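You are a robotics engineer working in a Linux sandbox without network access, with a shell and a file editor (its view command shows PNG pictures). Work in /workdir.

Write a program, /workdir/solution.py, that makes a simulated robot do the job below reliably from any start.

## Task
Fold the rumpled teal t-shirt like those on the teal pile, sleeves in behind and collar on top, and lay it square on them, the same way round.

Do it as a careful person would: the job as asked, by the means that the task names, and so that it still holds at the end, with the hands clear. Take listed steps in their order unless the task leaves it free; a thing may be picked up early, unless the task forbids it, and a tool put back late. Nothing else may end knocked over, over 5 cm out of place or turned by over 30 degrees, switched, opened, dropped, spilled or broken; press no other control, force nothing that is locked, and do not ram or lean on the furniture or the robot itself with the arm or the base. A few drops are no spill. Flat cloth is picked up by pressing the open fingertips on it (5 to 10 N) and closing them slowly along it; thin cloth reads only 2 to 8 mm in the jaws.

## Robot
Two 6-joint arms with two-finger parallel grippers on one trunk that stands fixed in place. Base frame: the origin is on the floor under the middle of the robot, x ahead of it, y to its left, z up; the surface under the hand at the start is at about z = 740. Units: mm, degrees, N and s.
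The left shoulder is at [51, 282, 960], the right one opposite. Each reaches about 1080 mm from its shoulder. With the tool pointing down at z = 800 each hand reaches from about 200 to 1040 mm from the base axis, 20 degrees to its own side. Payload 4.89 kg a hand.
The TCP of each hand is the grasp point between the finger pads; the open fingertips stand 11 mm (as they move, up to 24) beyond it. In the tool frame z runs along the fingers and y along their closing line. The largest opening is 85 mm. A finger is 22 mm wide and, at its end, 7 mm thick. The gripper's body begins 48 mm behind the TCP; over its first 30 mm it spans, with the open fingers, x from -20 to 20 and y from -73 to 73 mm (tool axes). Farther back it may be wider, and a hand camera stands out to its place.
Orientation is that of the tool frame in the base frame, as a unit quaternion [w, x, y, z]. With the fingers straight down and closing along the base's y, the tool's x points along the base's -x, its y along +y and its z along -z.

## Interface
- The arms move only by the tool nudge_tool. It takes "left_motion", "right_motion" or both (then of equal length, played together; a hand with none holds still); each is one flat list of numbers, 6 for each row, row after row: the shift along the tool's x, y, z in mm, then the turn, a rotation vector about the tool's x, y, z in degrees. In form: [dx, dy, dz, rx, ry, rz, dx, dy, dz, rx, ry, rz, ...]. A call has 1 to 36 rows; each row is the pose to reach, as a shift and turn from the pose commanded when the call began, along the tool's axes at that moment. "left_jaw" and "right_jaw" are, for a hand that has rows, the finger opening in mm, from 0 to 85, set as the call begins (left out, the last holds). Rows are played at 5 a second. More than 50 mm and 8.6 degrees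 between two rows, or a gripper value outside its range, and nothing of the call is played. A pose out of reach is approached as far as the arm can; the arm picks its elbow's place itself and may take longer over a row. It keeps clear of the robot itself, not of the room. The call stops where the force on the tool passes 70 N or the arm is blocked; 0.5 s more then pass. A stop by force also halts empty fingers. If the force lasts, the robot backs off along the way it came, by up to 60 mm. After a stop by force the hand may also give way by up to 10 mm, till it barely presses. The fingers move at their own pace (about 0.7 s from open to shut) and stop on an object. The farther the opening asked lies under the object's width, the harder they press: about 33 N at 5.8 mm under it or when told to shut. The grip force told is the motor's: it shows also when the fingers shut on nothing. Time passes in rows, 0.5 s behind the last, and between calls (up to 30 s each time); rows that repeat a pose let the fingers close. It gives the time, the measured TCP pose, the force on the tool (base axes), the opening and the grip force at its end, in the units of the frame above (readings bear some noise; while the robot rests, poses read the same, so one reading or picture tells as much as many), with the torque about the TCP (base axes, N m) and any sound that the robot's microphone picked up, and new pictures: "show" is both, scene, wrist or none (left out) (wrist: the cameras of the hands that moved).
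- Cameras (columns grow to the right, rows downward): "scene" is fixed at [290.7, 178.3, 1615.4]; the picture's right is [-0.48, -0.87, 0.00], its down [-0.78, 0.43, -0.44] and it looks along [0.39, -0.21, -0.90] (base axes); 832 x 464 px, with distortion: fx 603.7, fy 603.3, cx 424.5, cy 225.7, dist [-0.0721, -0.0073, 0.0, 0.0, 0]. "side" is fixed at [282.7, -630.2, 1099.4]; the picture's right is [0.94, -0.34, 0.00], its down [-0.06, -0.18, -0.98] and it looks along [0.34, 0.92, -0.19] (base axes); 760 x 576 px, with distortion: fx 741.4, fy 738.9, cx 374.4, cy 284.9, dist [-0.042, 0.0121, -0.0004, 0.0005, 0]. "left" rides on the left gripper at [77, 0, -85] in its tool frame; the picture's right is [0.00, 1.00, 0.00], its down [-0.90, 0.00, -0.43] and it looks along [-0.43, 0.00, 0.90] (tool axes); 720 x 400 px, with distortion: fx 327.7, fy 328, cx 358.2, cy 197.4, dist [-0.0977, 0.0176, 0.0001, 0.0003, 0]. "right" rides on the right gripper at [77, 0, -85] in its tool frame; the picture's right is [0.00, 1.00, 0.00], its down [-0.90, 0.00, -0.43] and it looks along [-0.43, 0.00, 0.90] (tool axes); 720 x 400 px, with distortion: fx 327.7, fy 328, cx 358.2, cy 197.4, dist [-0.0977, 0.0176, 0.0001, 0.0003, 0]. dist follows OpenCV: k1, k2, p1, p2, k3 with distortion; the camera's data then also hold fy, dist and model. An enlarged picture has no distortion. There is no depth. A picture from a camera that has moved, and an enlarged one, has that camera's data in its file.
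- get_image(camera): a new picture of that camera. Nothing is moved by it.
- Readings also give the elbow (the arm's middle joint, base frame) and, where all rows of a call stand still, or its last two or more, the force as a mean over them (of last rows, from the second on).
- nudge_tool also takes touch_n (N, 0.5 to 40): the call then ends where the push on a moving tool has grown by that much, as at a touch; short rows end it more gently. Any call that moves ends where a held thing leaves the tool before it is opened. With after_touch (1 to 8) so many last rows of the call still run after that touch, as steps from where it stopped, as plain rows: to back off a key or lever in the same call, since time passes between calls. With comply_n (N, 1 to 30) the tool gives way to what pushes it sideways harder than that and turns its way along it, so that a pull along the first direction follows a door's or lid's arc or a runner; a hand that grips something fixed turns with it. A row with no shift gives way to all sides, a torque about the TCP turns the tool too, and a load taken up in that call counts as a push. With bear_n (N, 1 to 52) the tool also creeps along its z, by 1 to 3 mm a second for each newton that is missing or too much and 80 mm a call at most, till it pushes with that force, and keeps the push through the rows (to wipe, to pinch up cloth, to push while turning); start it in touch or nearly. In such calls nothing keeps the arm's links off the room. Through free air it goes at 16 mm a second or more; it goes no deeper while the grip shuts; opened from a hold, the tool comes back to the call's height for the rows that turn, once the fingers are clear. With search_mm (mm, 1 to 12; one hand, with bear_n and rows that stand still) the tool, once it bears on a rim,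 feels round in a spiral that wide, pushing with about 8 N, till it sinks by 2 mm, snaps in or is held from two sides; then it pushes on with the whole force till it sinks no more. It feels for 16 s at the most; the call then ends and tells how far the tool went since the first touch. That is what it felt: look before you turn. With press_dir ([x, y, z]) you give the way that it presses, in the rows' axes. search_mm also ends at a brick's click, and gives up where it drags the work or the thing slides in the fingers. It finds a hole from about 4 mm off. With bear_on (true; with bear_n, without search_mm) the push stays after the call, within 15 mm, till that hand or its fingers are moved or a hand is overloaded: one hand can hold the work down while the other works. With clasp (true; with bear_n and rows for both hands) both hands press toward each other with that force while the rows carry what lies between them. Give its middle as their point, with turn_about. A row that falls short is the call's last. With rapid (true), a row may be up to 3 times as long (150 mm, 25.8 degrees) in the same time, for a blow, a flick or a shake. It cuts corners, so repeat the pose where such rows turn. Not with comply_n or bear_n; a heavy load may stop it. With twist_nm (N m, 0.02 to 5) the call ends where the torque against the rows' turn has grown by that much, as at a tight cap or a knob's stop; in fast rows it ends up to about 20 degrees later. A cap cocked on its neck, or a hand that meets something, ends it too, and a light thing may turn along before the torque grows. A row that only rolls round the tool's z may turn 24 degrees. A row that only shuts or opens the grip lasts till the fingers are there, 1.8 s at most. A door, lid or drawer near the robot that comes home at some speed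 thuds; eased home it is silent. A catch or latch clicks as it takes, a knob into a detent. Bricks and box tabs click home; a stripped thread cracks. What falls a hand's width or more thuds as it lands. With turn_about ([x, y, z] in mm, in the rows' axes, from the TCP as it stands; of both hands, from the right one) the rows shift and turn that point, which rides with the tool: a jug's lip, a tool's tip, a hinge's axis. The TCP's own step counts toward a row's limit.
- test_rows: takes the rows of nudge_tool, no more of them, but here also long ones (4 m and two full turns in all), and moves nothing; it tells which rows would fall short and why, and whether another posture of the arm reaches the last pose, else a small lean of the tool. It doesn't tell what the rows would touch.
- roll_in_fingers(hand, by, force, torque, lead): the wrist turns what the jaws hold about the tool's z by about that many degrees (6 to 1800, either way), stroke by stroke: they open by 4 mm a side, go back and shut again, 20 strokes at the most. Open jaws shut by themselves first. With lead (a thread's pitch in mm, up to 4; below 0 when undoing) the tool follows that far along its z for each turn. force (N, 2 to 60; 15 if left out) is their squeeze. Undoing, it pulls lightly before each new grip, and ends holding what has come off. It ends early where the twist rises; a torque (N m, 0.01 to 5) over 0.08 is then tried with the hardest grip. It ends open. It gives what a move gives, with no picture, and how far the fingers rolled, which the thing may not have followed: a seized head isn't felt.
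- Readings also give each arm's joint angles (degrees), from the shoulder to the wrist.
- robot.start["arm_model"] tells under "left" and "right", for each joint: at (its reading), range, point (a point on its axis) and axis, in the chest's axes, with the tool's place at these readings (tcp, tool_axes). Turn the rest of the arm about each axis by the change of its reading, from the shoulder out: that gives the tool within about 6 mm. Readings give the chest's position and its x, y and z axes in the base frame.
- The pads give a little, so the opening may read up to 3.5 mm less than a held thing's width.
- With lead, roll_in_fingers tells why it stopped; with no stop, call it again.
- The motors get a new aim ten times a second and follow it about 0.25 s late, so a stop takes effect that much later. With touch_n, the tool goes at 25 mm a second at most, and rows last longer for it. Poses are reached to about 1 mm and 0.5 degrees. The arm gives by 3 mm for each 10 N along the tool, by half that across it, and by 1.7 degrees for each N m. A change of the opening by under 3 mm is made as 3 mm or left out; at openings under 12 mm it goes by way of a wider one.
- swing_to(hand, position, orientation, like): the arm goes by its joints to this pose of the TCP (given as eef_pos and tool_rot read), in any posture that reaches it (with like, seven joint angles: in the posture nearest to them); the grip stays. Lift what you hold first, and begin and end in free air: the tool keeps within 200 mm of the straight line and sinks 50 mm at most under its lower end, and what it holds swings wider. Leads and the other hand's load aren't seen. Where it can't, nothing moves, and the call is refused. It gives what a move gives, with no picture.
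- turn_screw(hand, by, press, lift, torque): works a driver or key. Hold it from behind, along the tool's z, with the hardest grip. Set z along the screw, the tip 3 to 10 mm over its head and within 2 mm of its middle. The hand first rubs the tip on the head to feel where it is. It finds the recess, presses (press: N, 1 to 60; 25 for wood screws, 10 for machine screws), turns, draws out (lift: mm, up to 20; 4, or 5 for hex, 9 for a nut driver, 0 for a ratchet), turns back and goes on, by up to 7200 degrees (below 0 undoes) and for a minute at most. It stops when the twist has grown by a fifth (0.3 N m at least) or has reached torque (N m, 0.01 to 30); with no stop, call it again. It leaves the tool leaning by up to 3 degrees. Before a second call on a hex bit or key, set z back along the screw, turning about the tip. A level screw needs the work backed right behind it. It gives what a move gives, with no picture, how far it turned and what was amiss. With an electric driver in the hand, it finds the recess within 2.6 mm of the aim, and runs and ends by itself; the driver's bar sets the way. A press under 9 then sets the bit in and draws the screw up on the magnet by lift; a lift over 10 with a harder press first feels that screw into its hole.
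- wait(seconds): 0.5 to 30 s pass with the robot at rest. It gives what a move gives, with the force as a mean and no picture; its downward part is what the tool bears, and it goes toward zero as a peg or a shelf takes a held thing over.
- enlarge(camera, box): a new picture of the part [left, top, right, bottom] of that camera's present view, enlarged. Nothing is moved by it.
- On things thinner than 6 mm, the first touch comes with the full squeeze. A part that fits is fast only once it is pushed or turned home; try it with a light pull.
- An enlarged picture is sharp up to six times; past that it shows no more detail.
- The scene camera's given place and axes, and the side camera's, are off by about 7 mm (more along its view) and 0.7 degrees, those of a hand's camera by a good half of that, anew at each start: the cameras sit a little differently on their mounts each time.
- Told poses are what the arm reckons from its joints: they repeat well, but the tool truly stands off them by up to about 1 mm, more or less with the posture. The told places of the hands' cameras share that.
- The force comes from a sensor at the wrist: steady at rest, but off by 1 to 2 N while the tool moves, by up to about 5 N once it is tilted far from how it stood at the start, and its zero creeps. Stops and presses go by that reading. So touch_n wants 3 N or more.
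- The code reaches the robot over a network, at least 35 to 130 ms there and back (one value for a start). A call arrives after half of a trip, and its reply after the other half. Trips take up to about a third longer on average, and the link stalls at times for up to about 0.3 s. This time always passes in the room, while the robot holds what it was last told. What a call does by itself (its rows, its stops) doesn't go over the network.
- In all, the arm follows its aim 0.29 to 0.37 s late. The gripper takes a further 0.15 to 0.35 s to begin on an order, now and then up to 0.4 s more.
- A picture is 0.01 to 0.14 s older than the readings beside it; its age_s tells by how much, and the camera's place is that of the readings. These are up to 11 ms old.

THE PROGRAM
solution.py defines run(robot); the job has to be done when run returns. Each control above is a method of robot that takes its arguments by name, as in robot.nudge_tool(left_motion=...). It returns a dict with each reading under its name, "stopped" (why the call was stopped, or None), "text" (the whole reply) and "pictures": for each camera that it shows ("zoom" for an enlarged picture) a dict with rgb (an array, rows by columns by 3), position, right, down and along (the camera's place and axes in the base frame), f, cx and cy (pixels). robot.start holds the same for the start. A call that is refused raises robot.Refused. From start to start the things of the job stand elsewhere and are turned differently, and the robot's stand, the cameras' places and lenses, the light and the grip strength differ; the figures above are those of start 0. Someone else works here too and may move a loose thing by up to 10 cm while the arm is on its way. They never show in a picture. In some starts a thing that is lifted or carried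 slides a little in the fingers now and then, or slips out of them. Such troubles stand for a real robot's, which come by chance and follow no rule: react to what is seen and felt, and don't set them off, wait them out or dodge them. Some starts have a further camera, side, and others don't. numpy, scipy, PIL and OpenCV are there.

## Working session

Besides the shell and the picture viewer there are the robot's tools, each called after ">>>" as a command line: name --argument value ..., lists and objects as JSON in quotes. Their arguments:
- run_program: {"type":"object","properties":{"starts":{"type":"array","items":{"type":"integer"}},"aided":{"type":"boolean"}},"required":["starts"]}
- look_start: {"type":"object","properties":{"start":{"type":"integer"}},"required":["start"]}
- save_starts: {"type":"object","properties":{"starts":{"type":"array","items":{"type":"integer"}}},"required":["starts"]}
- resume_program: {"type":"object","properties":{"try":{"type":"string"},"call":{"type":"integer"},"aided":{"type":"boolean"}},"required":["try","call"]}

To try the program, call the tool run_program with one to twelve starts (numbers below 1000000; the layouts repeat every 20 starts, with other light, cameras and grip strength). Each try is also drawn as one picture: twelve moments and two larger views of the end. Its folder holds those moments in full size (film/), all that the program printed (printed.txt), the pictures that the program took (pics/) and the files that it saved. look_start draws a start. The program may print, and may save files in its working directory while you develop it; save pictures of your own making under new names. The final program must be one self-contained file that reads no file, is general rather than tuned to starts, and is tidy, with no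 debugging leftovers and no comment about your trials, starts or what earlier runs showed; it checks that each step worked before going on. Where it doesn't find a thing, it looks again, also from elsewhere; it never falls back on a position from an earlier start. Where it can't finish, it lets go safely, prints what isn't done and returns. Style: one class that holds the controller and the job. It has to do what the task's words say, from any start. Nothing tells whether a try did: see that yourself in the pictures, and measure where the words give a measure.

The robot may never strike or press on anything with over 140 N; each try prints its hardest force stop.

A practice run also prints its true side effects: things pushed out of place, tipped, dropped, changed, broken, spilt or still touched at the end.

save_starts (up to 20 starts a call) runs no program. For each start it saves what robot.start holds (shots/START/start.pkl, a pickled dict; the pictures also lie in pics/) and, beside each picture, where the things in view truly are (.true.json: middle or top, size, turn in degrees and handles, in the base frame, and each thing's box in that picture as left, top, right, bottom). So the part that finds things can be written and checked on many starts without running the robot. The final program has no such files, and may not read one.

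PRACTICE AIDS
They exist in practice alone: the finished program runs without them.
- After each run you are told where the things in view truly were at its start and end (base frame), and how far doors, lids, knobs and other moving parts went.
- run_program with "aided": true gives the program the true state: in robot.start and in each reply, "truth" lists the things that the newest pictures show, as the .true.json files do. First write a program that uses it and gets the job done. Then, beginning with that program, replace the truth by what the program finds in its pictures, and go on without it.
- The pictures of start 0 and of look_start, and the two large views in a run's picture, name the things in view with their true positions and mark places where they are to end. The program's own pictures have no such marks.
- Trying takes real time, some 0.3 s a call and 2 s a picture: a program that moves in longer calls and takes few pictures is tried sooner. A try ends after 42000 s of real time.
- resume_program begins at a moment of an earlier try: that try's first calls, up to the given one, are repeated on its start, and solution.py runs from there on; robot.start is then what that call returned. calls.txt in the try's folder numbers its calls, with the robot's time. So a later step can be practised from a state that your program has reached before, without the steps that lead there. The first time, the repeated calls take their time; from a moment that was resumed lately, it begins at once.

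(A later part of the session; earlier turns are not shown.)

View /workdir/view/a.png

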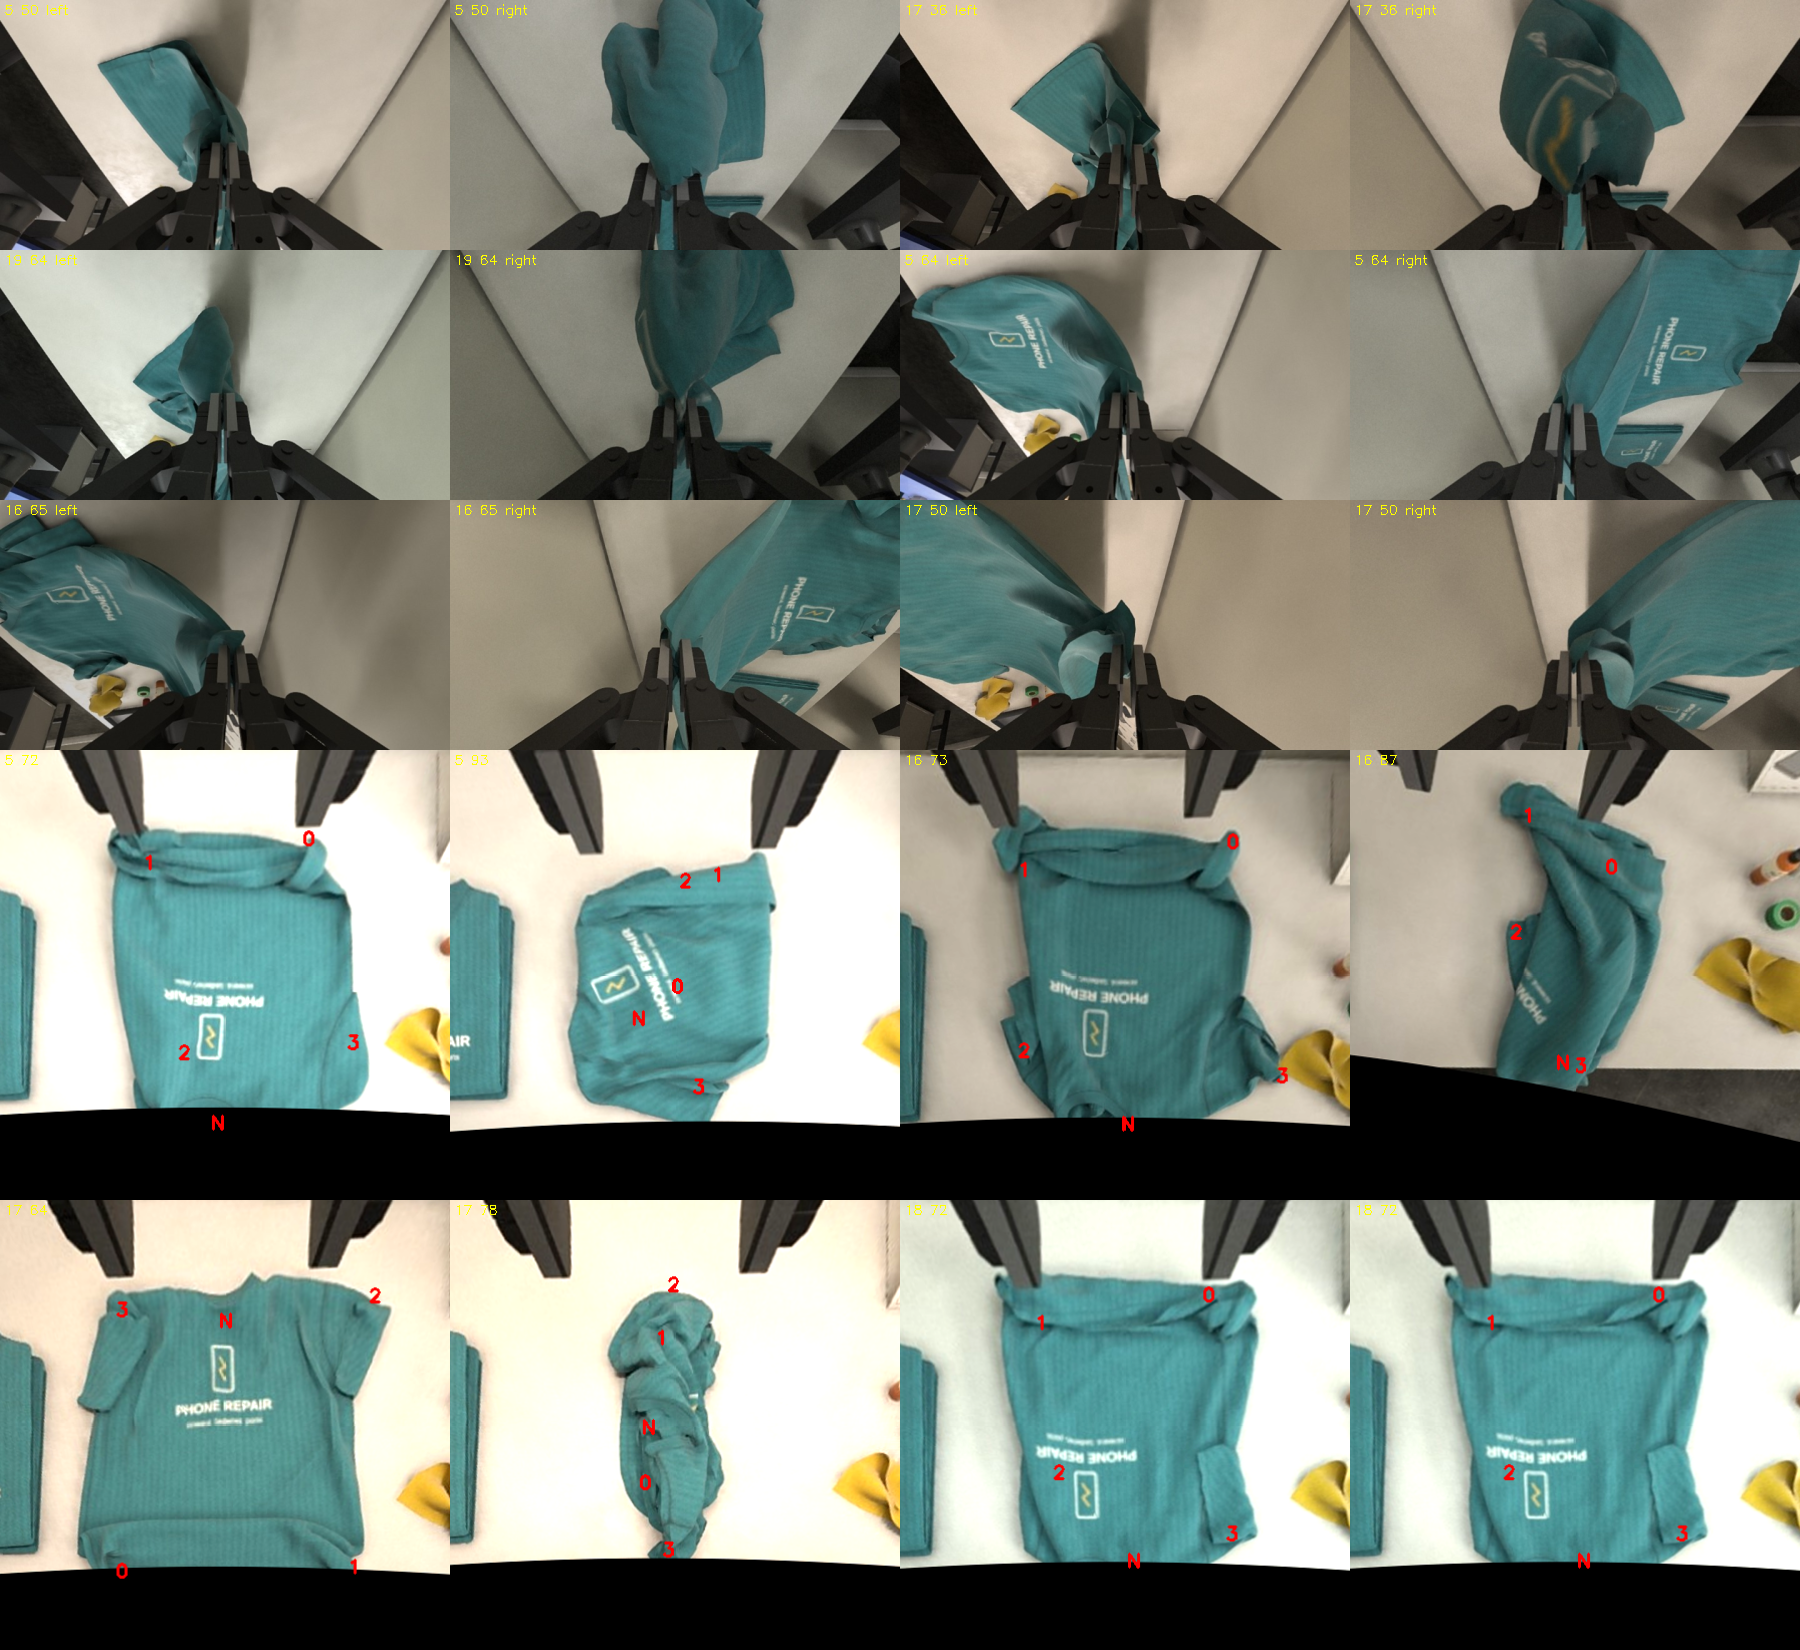

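```bash
cd /workdir; ls; ls dev tools runs; cat dev/core.py
```

```text
dev
pics
runs
shots
solution.py
start0
tools
view
dev:
__pycache__
batch1.py
batch2.py
core.py
lib0.py
mock.py
mock0.py
mockrun.py
replay.py
wrap.py

runs:
002_start4
003_start4
004_start0
004_start18
004_start19
004_start20
004_start25
004_start27
004_start28
004_start29
004_start5
004_start7
004_start8
004_start9
005_start0
006_start5
007_start40
007_start41
007_start42
007_start43
007_start46
007_start50
007_start52
007_start54
008_start0
008_start10
008_start16
008_start17
008_start18
008_start19
008_start2
008_start4
008_start5
008_start7
008_start8
008_start9

tools:
geo.py
hem.py
lg.py
regrips.py
sheet.py
top.py
vs.py
"""Folds a rumpled t-shirt like those on a pile and lays it on them.

The shirt is picked up by its print, spread out by its hem corners, folded in half
by its shoulders, and then laid on the pile so that both sides turn in behind.

Places on the table are complex numbers, x + iy in the base frame, and headings are
unit complex numbers. Heights count from the table top. A hand's stop is a tuple
(place, height, facing, lean): its camera looks along facing, its jaws close across
that, and its fingers lean from the plumb line toward lean by abs(lean) degrees.
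"""
import cv2
import numpy as np
from scipy import ndimage
from scipy.spatial.transform import Rotation

HANDS = ('left', 'right')
SIDE = {'left': 1, 'right': -1}
OTHER = {'left': 'right', 'right': 'left'}

# The arms.
ROW_TIME = 0.2
TOOL_LENGTH, WRIST_OFFSET, WRIST_LINK = 242, 134, 100
STRETCH_LIMIT = 792
ROLL_LIMIT = 160
FINGERS_DOWN = Rotation.from_euler('y', 180, degrees=True)
GIVE = 0.3                      # mm for each newton along the tool

# The pictures.
PIXEL = 2                       # mm, in views from above
CAMERA = (77, 0, -85)           # in the tool frame
FINGER_ROW = 234                # the fingers fill a hand's picture below this row
VIEW_MIDDLE = 13                # degrees from the tool's axis to the middle of the rest

# The shirt.
SHOULDER_GRIP = 190             # from the middle line
HEM_TO_GRIP = 623
GRIP_TO_COLLAR = 62
WHOLE_HEM = 380                 # two grips this far apart are both near hem corners
OPENING = 40

# Ways of the hands, as (distance along the heading, height).
TRAIL = ((-230, 720), (-190, 630), (110, 340), (290, 140))
LAY_CORNER = ((-220, 560), (-150, 470), (100, 255), (240, 130))
LAY_TOP = ((-120, 720), (-20, 635), (350, 330), (370, 90))


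def unit(vector):
    return np.exp(1j * np.angle(vector))


def turn(degrees):
    return np.exp(1j * np.radians(degrees))


def tool_axes(yaw, lean):
    """The orientation of a hand that is turned by yaw degrees and then leant."""
    return (Rotation.from_rotvec(np.stack([lean.imag, -lean.real, 0 * yaw], -1), degrees=True)
            * Rotation.from_rotvec(np.stack([0 * yaw, 0 * yaw, yaw], -1), degrees=True) * FINGERS_DOWN)


def toward(direction, wanted):
    """A direction or its opposite, whichever lies nearer to the one wanted."""
    return direction if (wanted / direction).real >= 0 else -direction


def rectangle(back, front, half_width):
    """Points round a rectangle that lies along the real axis."""
    return np.array([along + 1j * across for along in np.linspace(back, front, 4)
                     for across in np.linspace(-half_width, half_width, 4)])


def grid(origin, heading, half_length, half_width):
    """The places of a view's pixels; its rows follow each other along the heading."""
    along = np.arange(-half_length, half_length + 1, PIXEL)
    across = np.arange(-half_width, half_width + 1, PIXEL)
    return origin + heading * (along[:, None] + 1j * across)


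def disc(diameter):
    size = 2 * int(diameter / PIXEL / 2) + 1
    return cv2.getStructuringElement(cv2.MORPH_ELLIPSE, (size, size))


def morph(mask, operation, diameter):
    return cv2.morphologyEx(mask.astype(np.uint8), operation, disc(diameter)) > 0


def patches(mask, least_area):
    """The connected parts of a mask, the largest first."""
    labels, _ = ndimage.label(mask)
    areas = np.bincount(labels.ravel())[1:] * PIXEL ** 2
    return [labels == index + 1 for index in np.argsort(-areas) if areas[index] >= least_area]


class ShirtFolder:
    """The controller of both arms, and the job."""

    def __init__(self, robot):
        self.robot = robot
        self.reading = robot.start
        self.shoulder = {hand: complex(*robot.start['arm_model'][hand]['point'][0][:2]) for hand in HANDS}
        self.shoulder_z = robot.start['chest position'][2]
        self.table = 740.0
        self.pile = None
        self.pile_top = 40.0
        self.floor_plan = grid(700, 1, 600, 1100)
        self.clearance = None
        self.work_side = None
        self.work_middle = None
        self.eye = None
        self.eye_error = 0

    # ------------------------------------------------------------------ arms

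    def stop_of(self, hand):
        """The stop at which a hand stands."""
        x, y, z = self.reading[hand + '_eef_pos']
        axes = self.axes_of(hand)
        fingers = axes.apply([0, 0, 1])
        lean = np.degrees(np.arccos(np.clip(-fingers[2], -1, 1))) * unit(complex(*fingers[:2]))
        upright = Rotation.from_rotvec([-lean.imag, lean.real, 0], degrees=True) * axes
        return complex(x, y), z - self.table, complex(*upright.apply([-1, 0, 0])[:2]), lean

    def axes_of(self, hand):
        return Rotation.from_quat(np.roll(self.reading[hand + '_tool_rot'], -1))

    def stretch(self, hand, place, height, lean):
        """How far from its shoulder the forearm has to end."""
        tilt = np.radians(abs(lean))
        level, down = np.sin(tilt) * unit(lean), np.cos(tilt)
        wrist = place - TOOL_LENGTH * level - self.shoulder[hand]
        rise = self.table + height + TOOL_LENGTH * down - self.shoulder_z
        out = np.sqrt(np.maximum(abs(wrist) ** 2 - WRIST_OFFSET ** 2, 1))
        ahead = (level / unit(wrist / (out - 1j * SIDE[hand] * WRIST_OFFSET))).real
        link = WRIST_LINK / np.hypot(ahead, down)
        return np.hypot(out - link * down, rise - link * ahead)

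    def outward(self, hand, place):
        return unit(place - self.shoulder[hand])

    def trace(self, hand, stops, at):
        """Positions and orientations along stops; the hand leans outward where it must."""
        keys = []
        for place, height, facing, lean in stops:
            outward = self.outward(hand, place)
            roll = np.clip(np.angle(facing / outward, deg=True), -ROLL_LIMIT, ROLL_LIMIT)
            keys.append((place, height, np.angle(outward, deg=True) + roll, lean))
        place, height, yaw, lean = (np.interp(at, np.arange(len(keys)), column) for column in zip(*keys))
        leans = lean[:, None] + np.arange(100) * self.outward(hand, place)[:, None]
        stretch = self.stretch(hand, place[:, None], height[:, None], leans)
        lean = leans[np.arange(len(at)), np.maximum(stretch, STRETCH_LIMIT).argmin(1)]
        return np.c_[place.real, place.imag, self.table + height], tool_axes(yaw, lean)

    def send(self, rows, jaws=None, **options):
        """Plays rows. A lost grip or a blocked arm is a RuntimeError."""
        for hand, motion in rows.items():
            options[hand + '_motion'] = np.round(motion, 2).ravel().tolist()
        for hand, opening in (jaws or {}).items():
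            options[hand + '_jaw'] = opening
        self.reading = self.robot.nudge_tool(**options)
        if self.reading['stopped'] and 'touch_n' not in options:
            raise RuntimeError(self.reading['stopped'])
        return list(self.reading.get('pictures', {}).values())

    def move(self, *stages, speed=550, ramp=0.0, rest=0, **options):
        """Takes the hands through stages, each a dict of stops, and returns any pictures."""
        stops = {hand: [self.stop_of(hand)] for hand in HANDS if any(hand in stage for stage in stages)}
        for stage in stages:
            for hand, way in stops.items():
                way.append(stage.get(hand, way[-1]))
        fine = np.linspace(0, len(stages), 16 * len(stages) + 1)
        seconds = np.full(len(fine) - 1, 1e-4)
        for hand, way in stops.items():
            positions, axes = self.trace(hand, way, fine)
            turned = np.degrees((axes[:-1].inv() * axes[1:]).magnitude())
            seconds = np.max([seconds, np.linalg.norm(np.diff(positions, axis=0), axis=1) / speed, turned / 90], 0)
        clock = np.r_[0, np.cumsum(seconds)]
        pace = np.ones(int(np.ceil(clock[-1] / ROW_TIME)))
        pace = np.convolve(pace, np.ones(1 + round(ramp / ROW_TIME)))
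        at = np.interp(np.cumsum(np.r_[pace, np.zeros(rest)]) / pace.sum() * clock[-1], clock, fine)
        for first in range(0, len(at), 36):
            rows = {}
            for hand, way in stops.items():
                positions, axes = self.trace(hand, way, at[first:first + 36])
                undo = self.axes_of(hand).inv()
                rows[hand] = np.c_[undo.apply(positions - self.reading[hand + '_eef_pos']),
                                   (undo * axes).as_rotvec(degrees=True)]
            pictures = self.send(rows, rapid=True, **options)
        return pictures

    def shift(self, shifts, stay=0, **options):
        """Shifts hands by (across the table, up) from where they were told to be."""
        rows = {}
        for hand, (level, up) in shifts.items():
            row = np.r_[self.axes_of(hand).inv().apply([level.real, level.imag, up]), 0, 0, 0]
            rows[hand] = [row] * (1 + stay)
        return self.send(rows, **options)

    def push(self, hand):
        return self.reading[hand + '_contact_force'][2]

    def parking(self, hand):
        return self.shoulder[hand] + 330 - 60j * SIDE[hand], 420, 1, 0

    def nearer_hand(self, place):
        return min(HANDS, key=lambda hand: abs(place - self.shoulder[hand]))

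    def feel_height(self, place, guess):
        """The height of a surface, by a light touch of the shut fingers."""
        hand = self.nearer_hand(place)
        facing = self.outward(hand, place)
        self.move({hand: (place, 200, facing, 0), OTHER[hand]: self.parking(OTHER[hand])},
                  {hand: (place, guess + 65, facing, 0)}, jaws={hand: 0})
        down = self.axes_of(hand).inv().apply([0, 0, -4])
        self.send({hand: [np.r_[down * step, 0, 0, 0] for step in range(1, 20)]}, touch_n=4)
        if not self.reading['stopped']:
            raise RuntimeError('no surface was felt where one was seen')
        _, height, _, lean = self.stop_of(hand)
        self.move({hand: (place, 200, facing, 0)})
        return height - self.tip_depth(0, lean)

    @staticmethod
    def tip_depth(opening, lean):
        """How far the fingertips end below the grasp point."""
        tilt = np.radians(abs(lean))
        return np.interp(opening, (20, 40, 60, 85), (24, 22.6, 18.8, 11)) * np.cos(tilt) + 11 * np.sin(tilt)

    def pinch_stop(self, hand, place, facing, opening):
        """The stop with both fingertips on the table, which leans only about their line."""
        outward = self.outward(hand, place)
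        for facing in (facing, unit(toward(facing, outward) + outward), outward):
            leans = np.arange(0, 36, 2) * toward(facing, outward)
            fits = self.stretch(hand, place, 25, leans) < STRETCH_LIMIT - 4
            if fits.any():
                lean = leans[fits.argmax()]
                return place, self.tip_depth(opening, lean), facing, lean
        raise RuntimeError('the shirt lies out of reach')

    def pinch(self, grips, opening=OPENING, clear=70, force=8):
        """Presses open fingertips on the cloth at each (place, facing) and shuts them."""
        stops = {hand: self.pinch_stop(hand, *grip, opening) for hand, grip in grips.items()}
        self.move({hand: (place, height + clear, facing, lean) for hand, (place, height, facing, lean) in stops.items()},
                  jaws=dict.fromkeys(stops, opening))
        unloaded = {hand: self.push(hand) for hand in stops}
        self.move(stops, speed=200, ramp=0.2)
        for _ in range(3):
            missing = {hand: force - (self.push(hand) - unloaded[hand]) for hand in stops}
            shifts = {hand: (0, -GIVE * lack) for hand, lack in missing.items() if not -8 < lack < 3.5}
            if not shifts:
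                break
            self.shift(shifts)
        shifts = dict.fromkeys(stops, (0, 0))
        if len(stops) == 2:
            # Jaws that shut along the line between the hands would stretch the cloth.
            for hand, (place, _, facing, _) in stops.items():
                inward = unit(stops[OTHER[hand]][0] - place)
                if abs((inward / facing).imag) > 0.7:
                    shifts[hand] = (inward * opening * 0.3, 0)
        self.shift(shifts, stay=int(any(level for level, _ in shifts.values())), jaws=dict.fromkeys(stops, 0))

    def check_grip(self, *hands):
        for hand in hands:
            if self.reading[hand + '_grip_width'] < 0.3:
                raise RuntimeError(f'the {hand} hand holds no cloth')

    def release(self, *hands, opening=45):
        """Opens the jaws and draws the fingers back along their own length."""
        self.send({hand: [[0] * 6, [0, 0, -25, 0, 0, 0], [0, 0, -70, 0, 0, 0]] for hand in hands},
                  jaws=dict.fromkeys(hands, opening))

    def hoist(self, goal, via=0.5):
        """Stages that lift two hands to their goal, turning the line between them."""
        start = {hand: self.stop_of(hand) for hand in HANDS}
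        middles, spans, angles = [], [], []
        for stops in (start, goal):
            line = stops['left'][0] - stops['right'][0]
            middles.append(stops['right'][0] + line / 2)
            spans.append(np.hypot(abs(line), stops['left'][1] - stops['right'][1]))
            angles.append(np.angle(line / 1j, deg=True))
        stages = []
        for part in np.linspace(0, 1, 9)[1:]:
            risen = min(1, part / via * (2 - part / via)) if part < via else 1
            moved = part ** 2 * (3 - 2 * part)
            middle, span, angle = (pair[0] + (pair[1] - pair[0]) * moved for pair in (middles, spans, angles))
            heights = {hand: start[hand][1] + (goal[hand][1] - start[hand][1]) * risen for hand in HANDS}
            half = np.sqrt(span ** 2 - (heights['left'] - heights['right']) ** 2) / 2
            stage = {}
            for hand in HANDS:
                rolls = [np.angle(stops[hand][2] / self.outward(hand, stops[hand][0]), deg=True) for stops in (start, goal)]
                place = middle + SIDE[hand] * half * 1j * turn(angle)
                facing = self.outward(hand, place) * turn(rolls[0] + (rolls[1] - rolls[0]) * moved)
                stage[hand] = (place, heights[hand], facing, start[hand][3] + (goal[hand][3] - start[hand][3]) * moved)
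            stages.append(stage)
        return stages

    def held_span(self):
        return np.linalg.norm(np.subtract(self.reading['left_eef_pos'], self.reading['right_eef_pos']))

    def overreach(self, hand, place, height):
< truncated lines 367-552 >
...view(self.look(self.pile['middle'], sideways), places, self.pile_top))[1]
        lettering, _, score = self.match_print(places, ink, spread=3)
        if score > 0.7:
            self.eye_error = (lettering - self.pile['lettering']) / (sideways - heading)
            self.pile['middle'] -= self.eye_error * heading
            self.pile['lettering'] -= self.eye_error * heading

    def map_table(self, view, heap):
        """Notes how far each place lies inside the bare table beside the pile."""
        places = self.floor_plan
        colour = np.log(cv2.GaussianBlur(view, (0, 0), 1.5) + 4)
        around = morph(heap, cv2.MORPH_DILATE, 50)
        change = colour - np.median(colour[morph(around, cv2.MORPH_DILATE, 50) & ~around], 0)
        shade = change.mean(2)
        bare = (np.ptp(change, axis=2) < 0.15) & (shade > -0.6) & (ndimage.morphological_gradient(shade, 5) < 0.15)
        local = (places - self.pile['middle']) / self.pile['heading']
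        self.work_side = np.sign(local[heap].mean().imag)
        beside = (local.real < 400) & (local.imag * self.work_side > self.pile['width'] / 2)
        free = morph(morph((bare | around) & beside, cv2.MORPH_CLOSE, 10), cv2.MORPH_OPEN, 160)
        free = ndimage.binary_fill_holes(patches(free, 0)[0])
        self.clearance = PIXEL * (ndimage.distance_transform_edt(free) - ndimage.distance_transform_edt(~free))
        self.work_middle = places[self.clearance > 0.9 * self.clearance.max()].mean()

    def plan(self, cloth, reaches, heading, spread):
        """Origin and heading at which points of cloth lie on free table and the hands reach
        their (hand, point, height); height 0 stands for a pinch."""
        corner = self.floor_plan[0, 0]
        origins = self.floor_plan[::8, ::8][self.clearance[::8, ::8] > -40]
        best = (np.inf,)
        for angle in range(-spread, spread + 1, 10):
            direction = heading * turn(angle)
            cells = (origins[:, None] + direction * cloth - corner) / PIXEL
            room = ndimage.map_coordinates(self.clearance, [cells.real, cells.imag], order=0, cval=-200)
            cost = (np.maximum(30 - room, 0) ** 2).mean(1) * 4 - np.minimum(room.min(1), 100) + 3 * abs(angle)
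            cost += 0.3 * abs(origins)
            for hand, point, height in reaches:
                cost += self.overreach(hand, origins + direction * point, height) ** 2
            best = min(best, (cost.min(), angle, cost.argmin()))
        return origins[best[2]], heading * turn(best[1])

    def abreast(self, origin, heading, way, span, sense=1, inward=False):
        """Stages that take two hands along a way, side by side and within their reach; with
        a sense of -1 the left hand is on the right of the way."""
        across = 1j * heading * sense
        stages = []
        for along, height in way:
            places = {hand: origin + heading * along + SIDE[hand] * across * span / 2 for hand in HANDS}
            back = max(np.hypot(abs(place - self.shoulder[hand]), self.table + height - self.shoulder_z) - 1045
                       for hand, place in places.items())
            stages.append({hand: (place - 1.15 * max(back, 0) * across / 1j, height,
                                  -SIDE[hand] * across if inward else across / 1j, 0)
                           for hand, place in places.items()})
        return stages

    # --------------------------------------------------------------- the job

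    def find_print(self, pictures, near):
        """Where most of the print shows on the heap, else a place well inside it; and which."""
        places = grid(near, 1, 400, 400)
        cloth, ink = self.see_shirt(pictures, places, 45)
        spot = places.flat[cv2.GaussianBlur(ink, (0, 0), 8).argmax()]
        if ink[abs(places - spot) < 45].sum() * PIXEL ** 2 > 120:
            return spot, True
        inside = places[morph(cloth, cv2.MORPH_ERODE, 30)]
        return inside[abs(inside - near).argmin()], False

    def take_by_print(self, near):
        """Picks the shirt up by its print and takes the trailing hem with the other hand."""
        upper = self.nearer_hand(self.work_middle)
        lower = OTHER[upper]
        origin, heading = self.plan(rectangle(-220, 290, 120), [(upper, along, height) for along, height in TRAIL]
                                    + [(lower, -200, 0)], 1j * SIDE[upper], 50)
        way = [{upper: (origin + heading * along, height, 1, 0)} for along, height in TRAIL]
        spot, _ = self.find_print(self.look(near), near)
        self.move({lower: self.parking(lower)})
        for _ in range(3):
            pictures = self.move({upper: self.vantage(upper, spot, 300)}, rest=1, show='wrist', jaws={upper: 50})
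            seen, (spot, printed) = spot, self.find_print(pictures, spot)
            if abs(spot - seen) < 25:
                break
        self.pinch({upper: (spot, self.outward(upper, spot))}, opening=50, clear=130, force=5)
        self.move({upper: (spot, 300, 1, 0)}, way[0], ramp=0.4)
        self.check_grip(upper)
        if not printed:
            raise RuntimeError('no print showed, so the shirt is turned over')
        tail = origin - 150 * heading
        way[-1][lower] = self.vantage(lower, tail, 400, toward(1j * heading, 1))
        pictures = self.move(*way[1:], speed=400, ramp=0.2, rest=1, show='wrist', jaws={lower: OPENING})
        self.pinch_corner(lower, pictures[HANDS.index(lower)], tail, -heading)
        return upper

    def pinch_corner(self, hand, picture, near, direction):
        tip, inward = self.find_corner([picture], near, direction)
        preferred = self.outward(hand, tip) - 1j * SIDE[hand]
        self.pinch({hand: (tip + 22 * inward, toward(inward, preferred))})

    def take_hem(self, upper):
        """With one hand at the print and one on the hem, works both to the hem's corners."""
        lower = OTHER[upper]
        for _ in range(4):
            span = self.held_span() + 15
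            origin, heading = self.plan(
                rectangle(-190, 240, 260),
                [(hand, along + 0.5j * SIDE[hand] * span, height) for hand in HANDS for along, height in LAY_CORNER]
                + [(hand, -150 + 80j * SIDE[lower], 0) for hand in HANDS], 1, 40)
            inward = self.abreast(origin, heading, LAY_CORNER[:-1], span, inward=True)
            self.move(*self.hoist(inward[0]), speed=450, ramp=0.4)
            self.check_grip(*HANDS)
            inward[-1] = {hand: (*stop[:3], 18 * stop[2]) for hand, stop in inward[-1].items()}
            pictures = self.move(*inward[1:], speed=350, ramp=0.2, show='wrist')
            direction = -heading * turn(-30 * SIDE[lower])
            tip, _ = self.find_corner(pictures, origin, direction)
            place, height = self.stop_of(lower)[:2]
            hem = abs((place - tip) / heading + 0.8 * height)
            free = upper if self.hem_is_whole(hem) else lower
            self.move(*self.abreast(origin, heading, LAY_CORNER[-1:], span), speed=350)
            self.release(free)
            pictures = self.move({free: self.vantage(free, tip + 30 * heading, 380, heading)}, rest=1, show='wrist')
            self.pinch_corner(free, pictures[0], tip, direction)
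            if free == upper:
                return
        raise RuntimeError('the corners of the hem were not found')

    def hem_is_whole(self, hem):
        return hem > WHOLE_HEM

    def lay_top_flat(self):
        """From a hold on the hem, lays the chest flat with the print up; returns its frame."""
        span = self.held_span() + 10
        for sense in (-1, 1):
            origin, heading = self.plan(
                rectangle(-20, 400, 280),
                [(hand, along + 0.5j * sense * -SIDE[hand] * span, height) for hand in HANDS for along, height in LAY_TOP[1:]]
                + [(hand, 60 + 1j * sense * -SIDE[hand] * SHOULDER_GRIP, 0) for hand in HANDS], -sense, 40)
            inward = self.abreast(origin, heading, LAY_TOP[:-1], span, -sense, inward=True)
            self.move(*self.hoist(inward[0]), speed=450, ramp=0.4)
            self.check_grip(*HANDS)
            inward[-1] = {hand: (*stop[:3], 18 * stop[2]) for hand, stop in inward[-1].items()}
            pictures = self.move(*inward[1:], speed=330, ramp=0.2, show='wrist')
            ink = self.see_shirt(pictures, grid(origin + 200 * heading, heading, 200, 160))[1]
            if ink.sum() * PIXEL ** 2 > 400:
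                self.move(*self.abreast(origin, heading, LAY_TOP[-1:], span, -sense), speed=300)
                self.release(*HANDS)
                return origin + 170 * heading, -heading
        raise RuntimeError('the print shows on neither side')

    def measure_shirt(self, near, heading, facing):
        """The shirt's outline in the frame of its lettering, with that frame."""
        places = grid(near, heading, 300, 400)
        cloth, ink = self.see_shirt(self.look(near, toward(facing, self.outward(self.eye, near))), places, 5)
        lettering, heading, score = self.match_print(places, ink)
        if score < 0.5:
            raise RuntimeError('the print does not lie flat')
        return (places[cloth] - lettering) / heading, lettering, heading

    @staticmethod
    def edges(points, across):
        """Where the cloth begins and ends along a line beside the middle line."""
        along = points.real[abs(points.imag - across) < 3]
        if not len(along):
            raise RuntimeError('the shirt does not lie open')
        return along.min(), along.max()

    def fold_in_half(self, near, heading):
        """Lifts the shirt by its shoulders and lays the chest over the hem; returns its frame."""
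        points, lettering, heading = self.measure_shirt(near, heading, heading)
        sense = np.sign(heading.real)
        grips = {}
        for hand in HANDS:
            across = sense * SIDE[hand] * SHOULDER_GRIP
            grips[hand] = (lettering + heading * complex(self.shoulder_edge(points, across) - 20, across), sense * heading)
        self.pinch(grips)
        span = abs(grips['left'][0] - grips['right'][0]) - OPENING
        fold = -self.folded_length() / 2
        way = self.half_fold_way(fold)
        reaches = [(hand, along + 0.5j * sense * SIDE[hand] * span, height) for hand in HANDS for along, height in way[1:]]
        reaches += [(hand, point, 0) for hand, point in self.side_grips(self.folded_length()).items()]
        wanted = self.pile['heading'] * turn(-self.work_side * (80 - 30 * sense))
        origin, heading = self.plan(rectangle(fold - 30, 50 - fold, 200), reaches, wanted, 40)
        stages = self.abreast(origin, heading, way, span, sense)
        self.move(*self.hoist(stages[0]), speed=400, ramp=0.6, rest=2)
        self.check_grip(*HANDS)
        self.move(*stages[1:], speed=250, ramp=0.4)
        self.release(*HANDS)
        return origin, heading

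    def shoulder_edge(self, points, across):
        return self.edges(points, across)[1]

    def half_fold_way(self, fold):
        end = -fold - GRIP_TO_COLLAR
        chest = end - fold
        hem = fold + HEM_TO_GRIP - chest - 12
        return ((hem + 40, HEM_TO_GRIP + 45), (hem - 90, HEM_TO_GRIP - 40), (fold - 35, chest + 25),
                (fold - 10, chest - 15), (end - 40, 75), (end, 60), (end, 32))

    def folded_length(self):
        return self.pile['length'] + 8

    def side_grips(self, length):
        """Where the hands hold the line of a side fold, in the frame of the half-folded shirt."""
        across = 1j * self.work_side * (self.pile['width'] / 2 - 3)
        ends = (length / 2 - 68 + across, -length / 2 + 28 + across)

        def farthest(hands):
            return max(abs(self.pile['middle'] + self.pile['heading'] * np.conj(end) - self.shoulder[hand])
                       for hand, end in zip(hands, ends))

        return dict(zip(min(HANDS, HANDS[::-1], key=farthest), ends))

    def fold_onto_pile(self, near, heading):
        """Lifts the half-folded shirt along one side fold and lays it on the pile, sides under."""
        self.find_pile_again()
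        points, lettering, heading = self.measure_shirt(near, heading, 1j * heading)
        fold = np.median([self.edges(points, across)[0] for across in range(-120, 121, 20)])
        collar = points.real[abs(points.imag) < 130].max()
        middle = lettering + heading * (fold + collar) / 2
        self.check_half(collar - fold)
        grips = self.side_grips(collar - fold)
        self.side_pinch({hand: (middle + heading * point, heading) for hand, point in grips.items()})
        twists = {hand: self.stop_of(hand)[2] / heading for hand in HANDS}
        stages = self.side_stages(grips, twists, self.pile['middle'], self.pile['heading'], self.pile_top)
        self.move(*self.hoist(stages[0]), speed=400, ramp=0.6, rest=2)
        self.check_grip(*HANDS)
        self.move(*stages[1:], speed=250, ramp=0.4)
        self.release(*HANDS, opening=35)

    def check_half(self, length):
        if abs(length - self.folded_length()) > 18:
            raise RuntimeError('the half fold has the wrong length')

    def side_pinch(self, grips):
        self.pinch(grips)

    def side_way(self, half):
        return ((-160, 520, 0), (-60, 450, 0), (half - 70, 370, 15), (half + 24, 280, 35), (half + 5, 250, 35),
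                (10, 135, 35), (-half, 42, 35))

    def side_stages(self, grips, twists, middle, heading, top):
        away = -1j * self.work_side * heading
        return [{hand: (middle + heading * point.real + away * across, top + height, heading * twists[hand], lean * away)
                 for hand, point in grips.items()} for across, height, lean in self.side_way(abs(grips['left'].imag))]

    def let_go(self):
        """Lays whatever the hands hold on the free table and opens them."""
        holding = [hand for hand in HANDS if 0.3 < self.reading[hand + '_grip_width'] < 20]
        for hand in HANDS:
            if hand not in holding:
                self.release(hand)
                self.move({hand: self.parking(hand)})
        if holding:
            span = min(self.held_span(), 300) if len(holding) == 2 else 0
            stages = self.abreast(self.work_middle, 1, ((60, 720), (60, 450), (-100, 130)), span)
            self.move(*({hand: stage[hand] for hand in holding} for stage in stages), speed=400, ramp=0.2)
            self.release(*holding)

    def attempt(self, near):
        upper = self.take_by_print(near)
        self.take_hem(upper)
        frame = self.lay_top_flat()
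        frame = self.fold_in_half(*frame)
        self.fold_onto_pile(*frame)
        self.look(self.pile['middle'], self.pile['heading'])

    def do_job(self):
        near = self.survey()
        for _ in range(4):
            try:
                return self.attempt(near)
            except RuntimeError as trouble:
                print('Starting over:', trouble)
                self.let_go()
                near = self.work_middle


def run(robot):
    ShirtFolder(robot).do_job()
```

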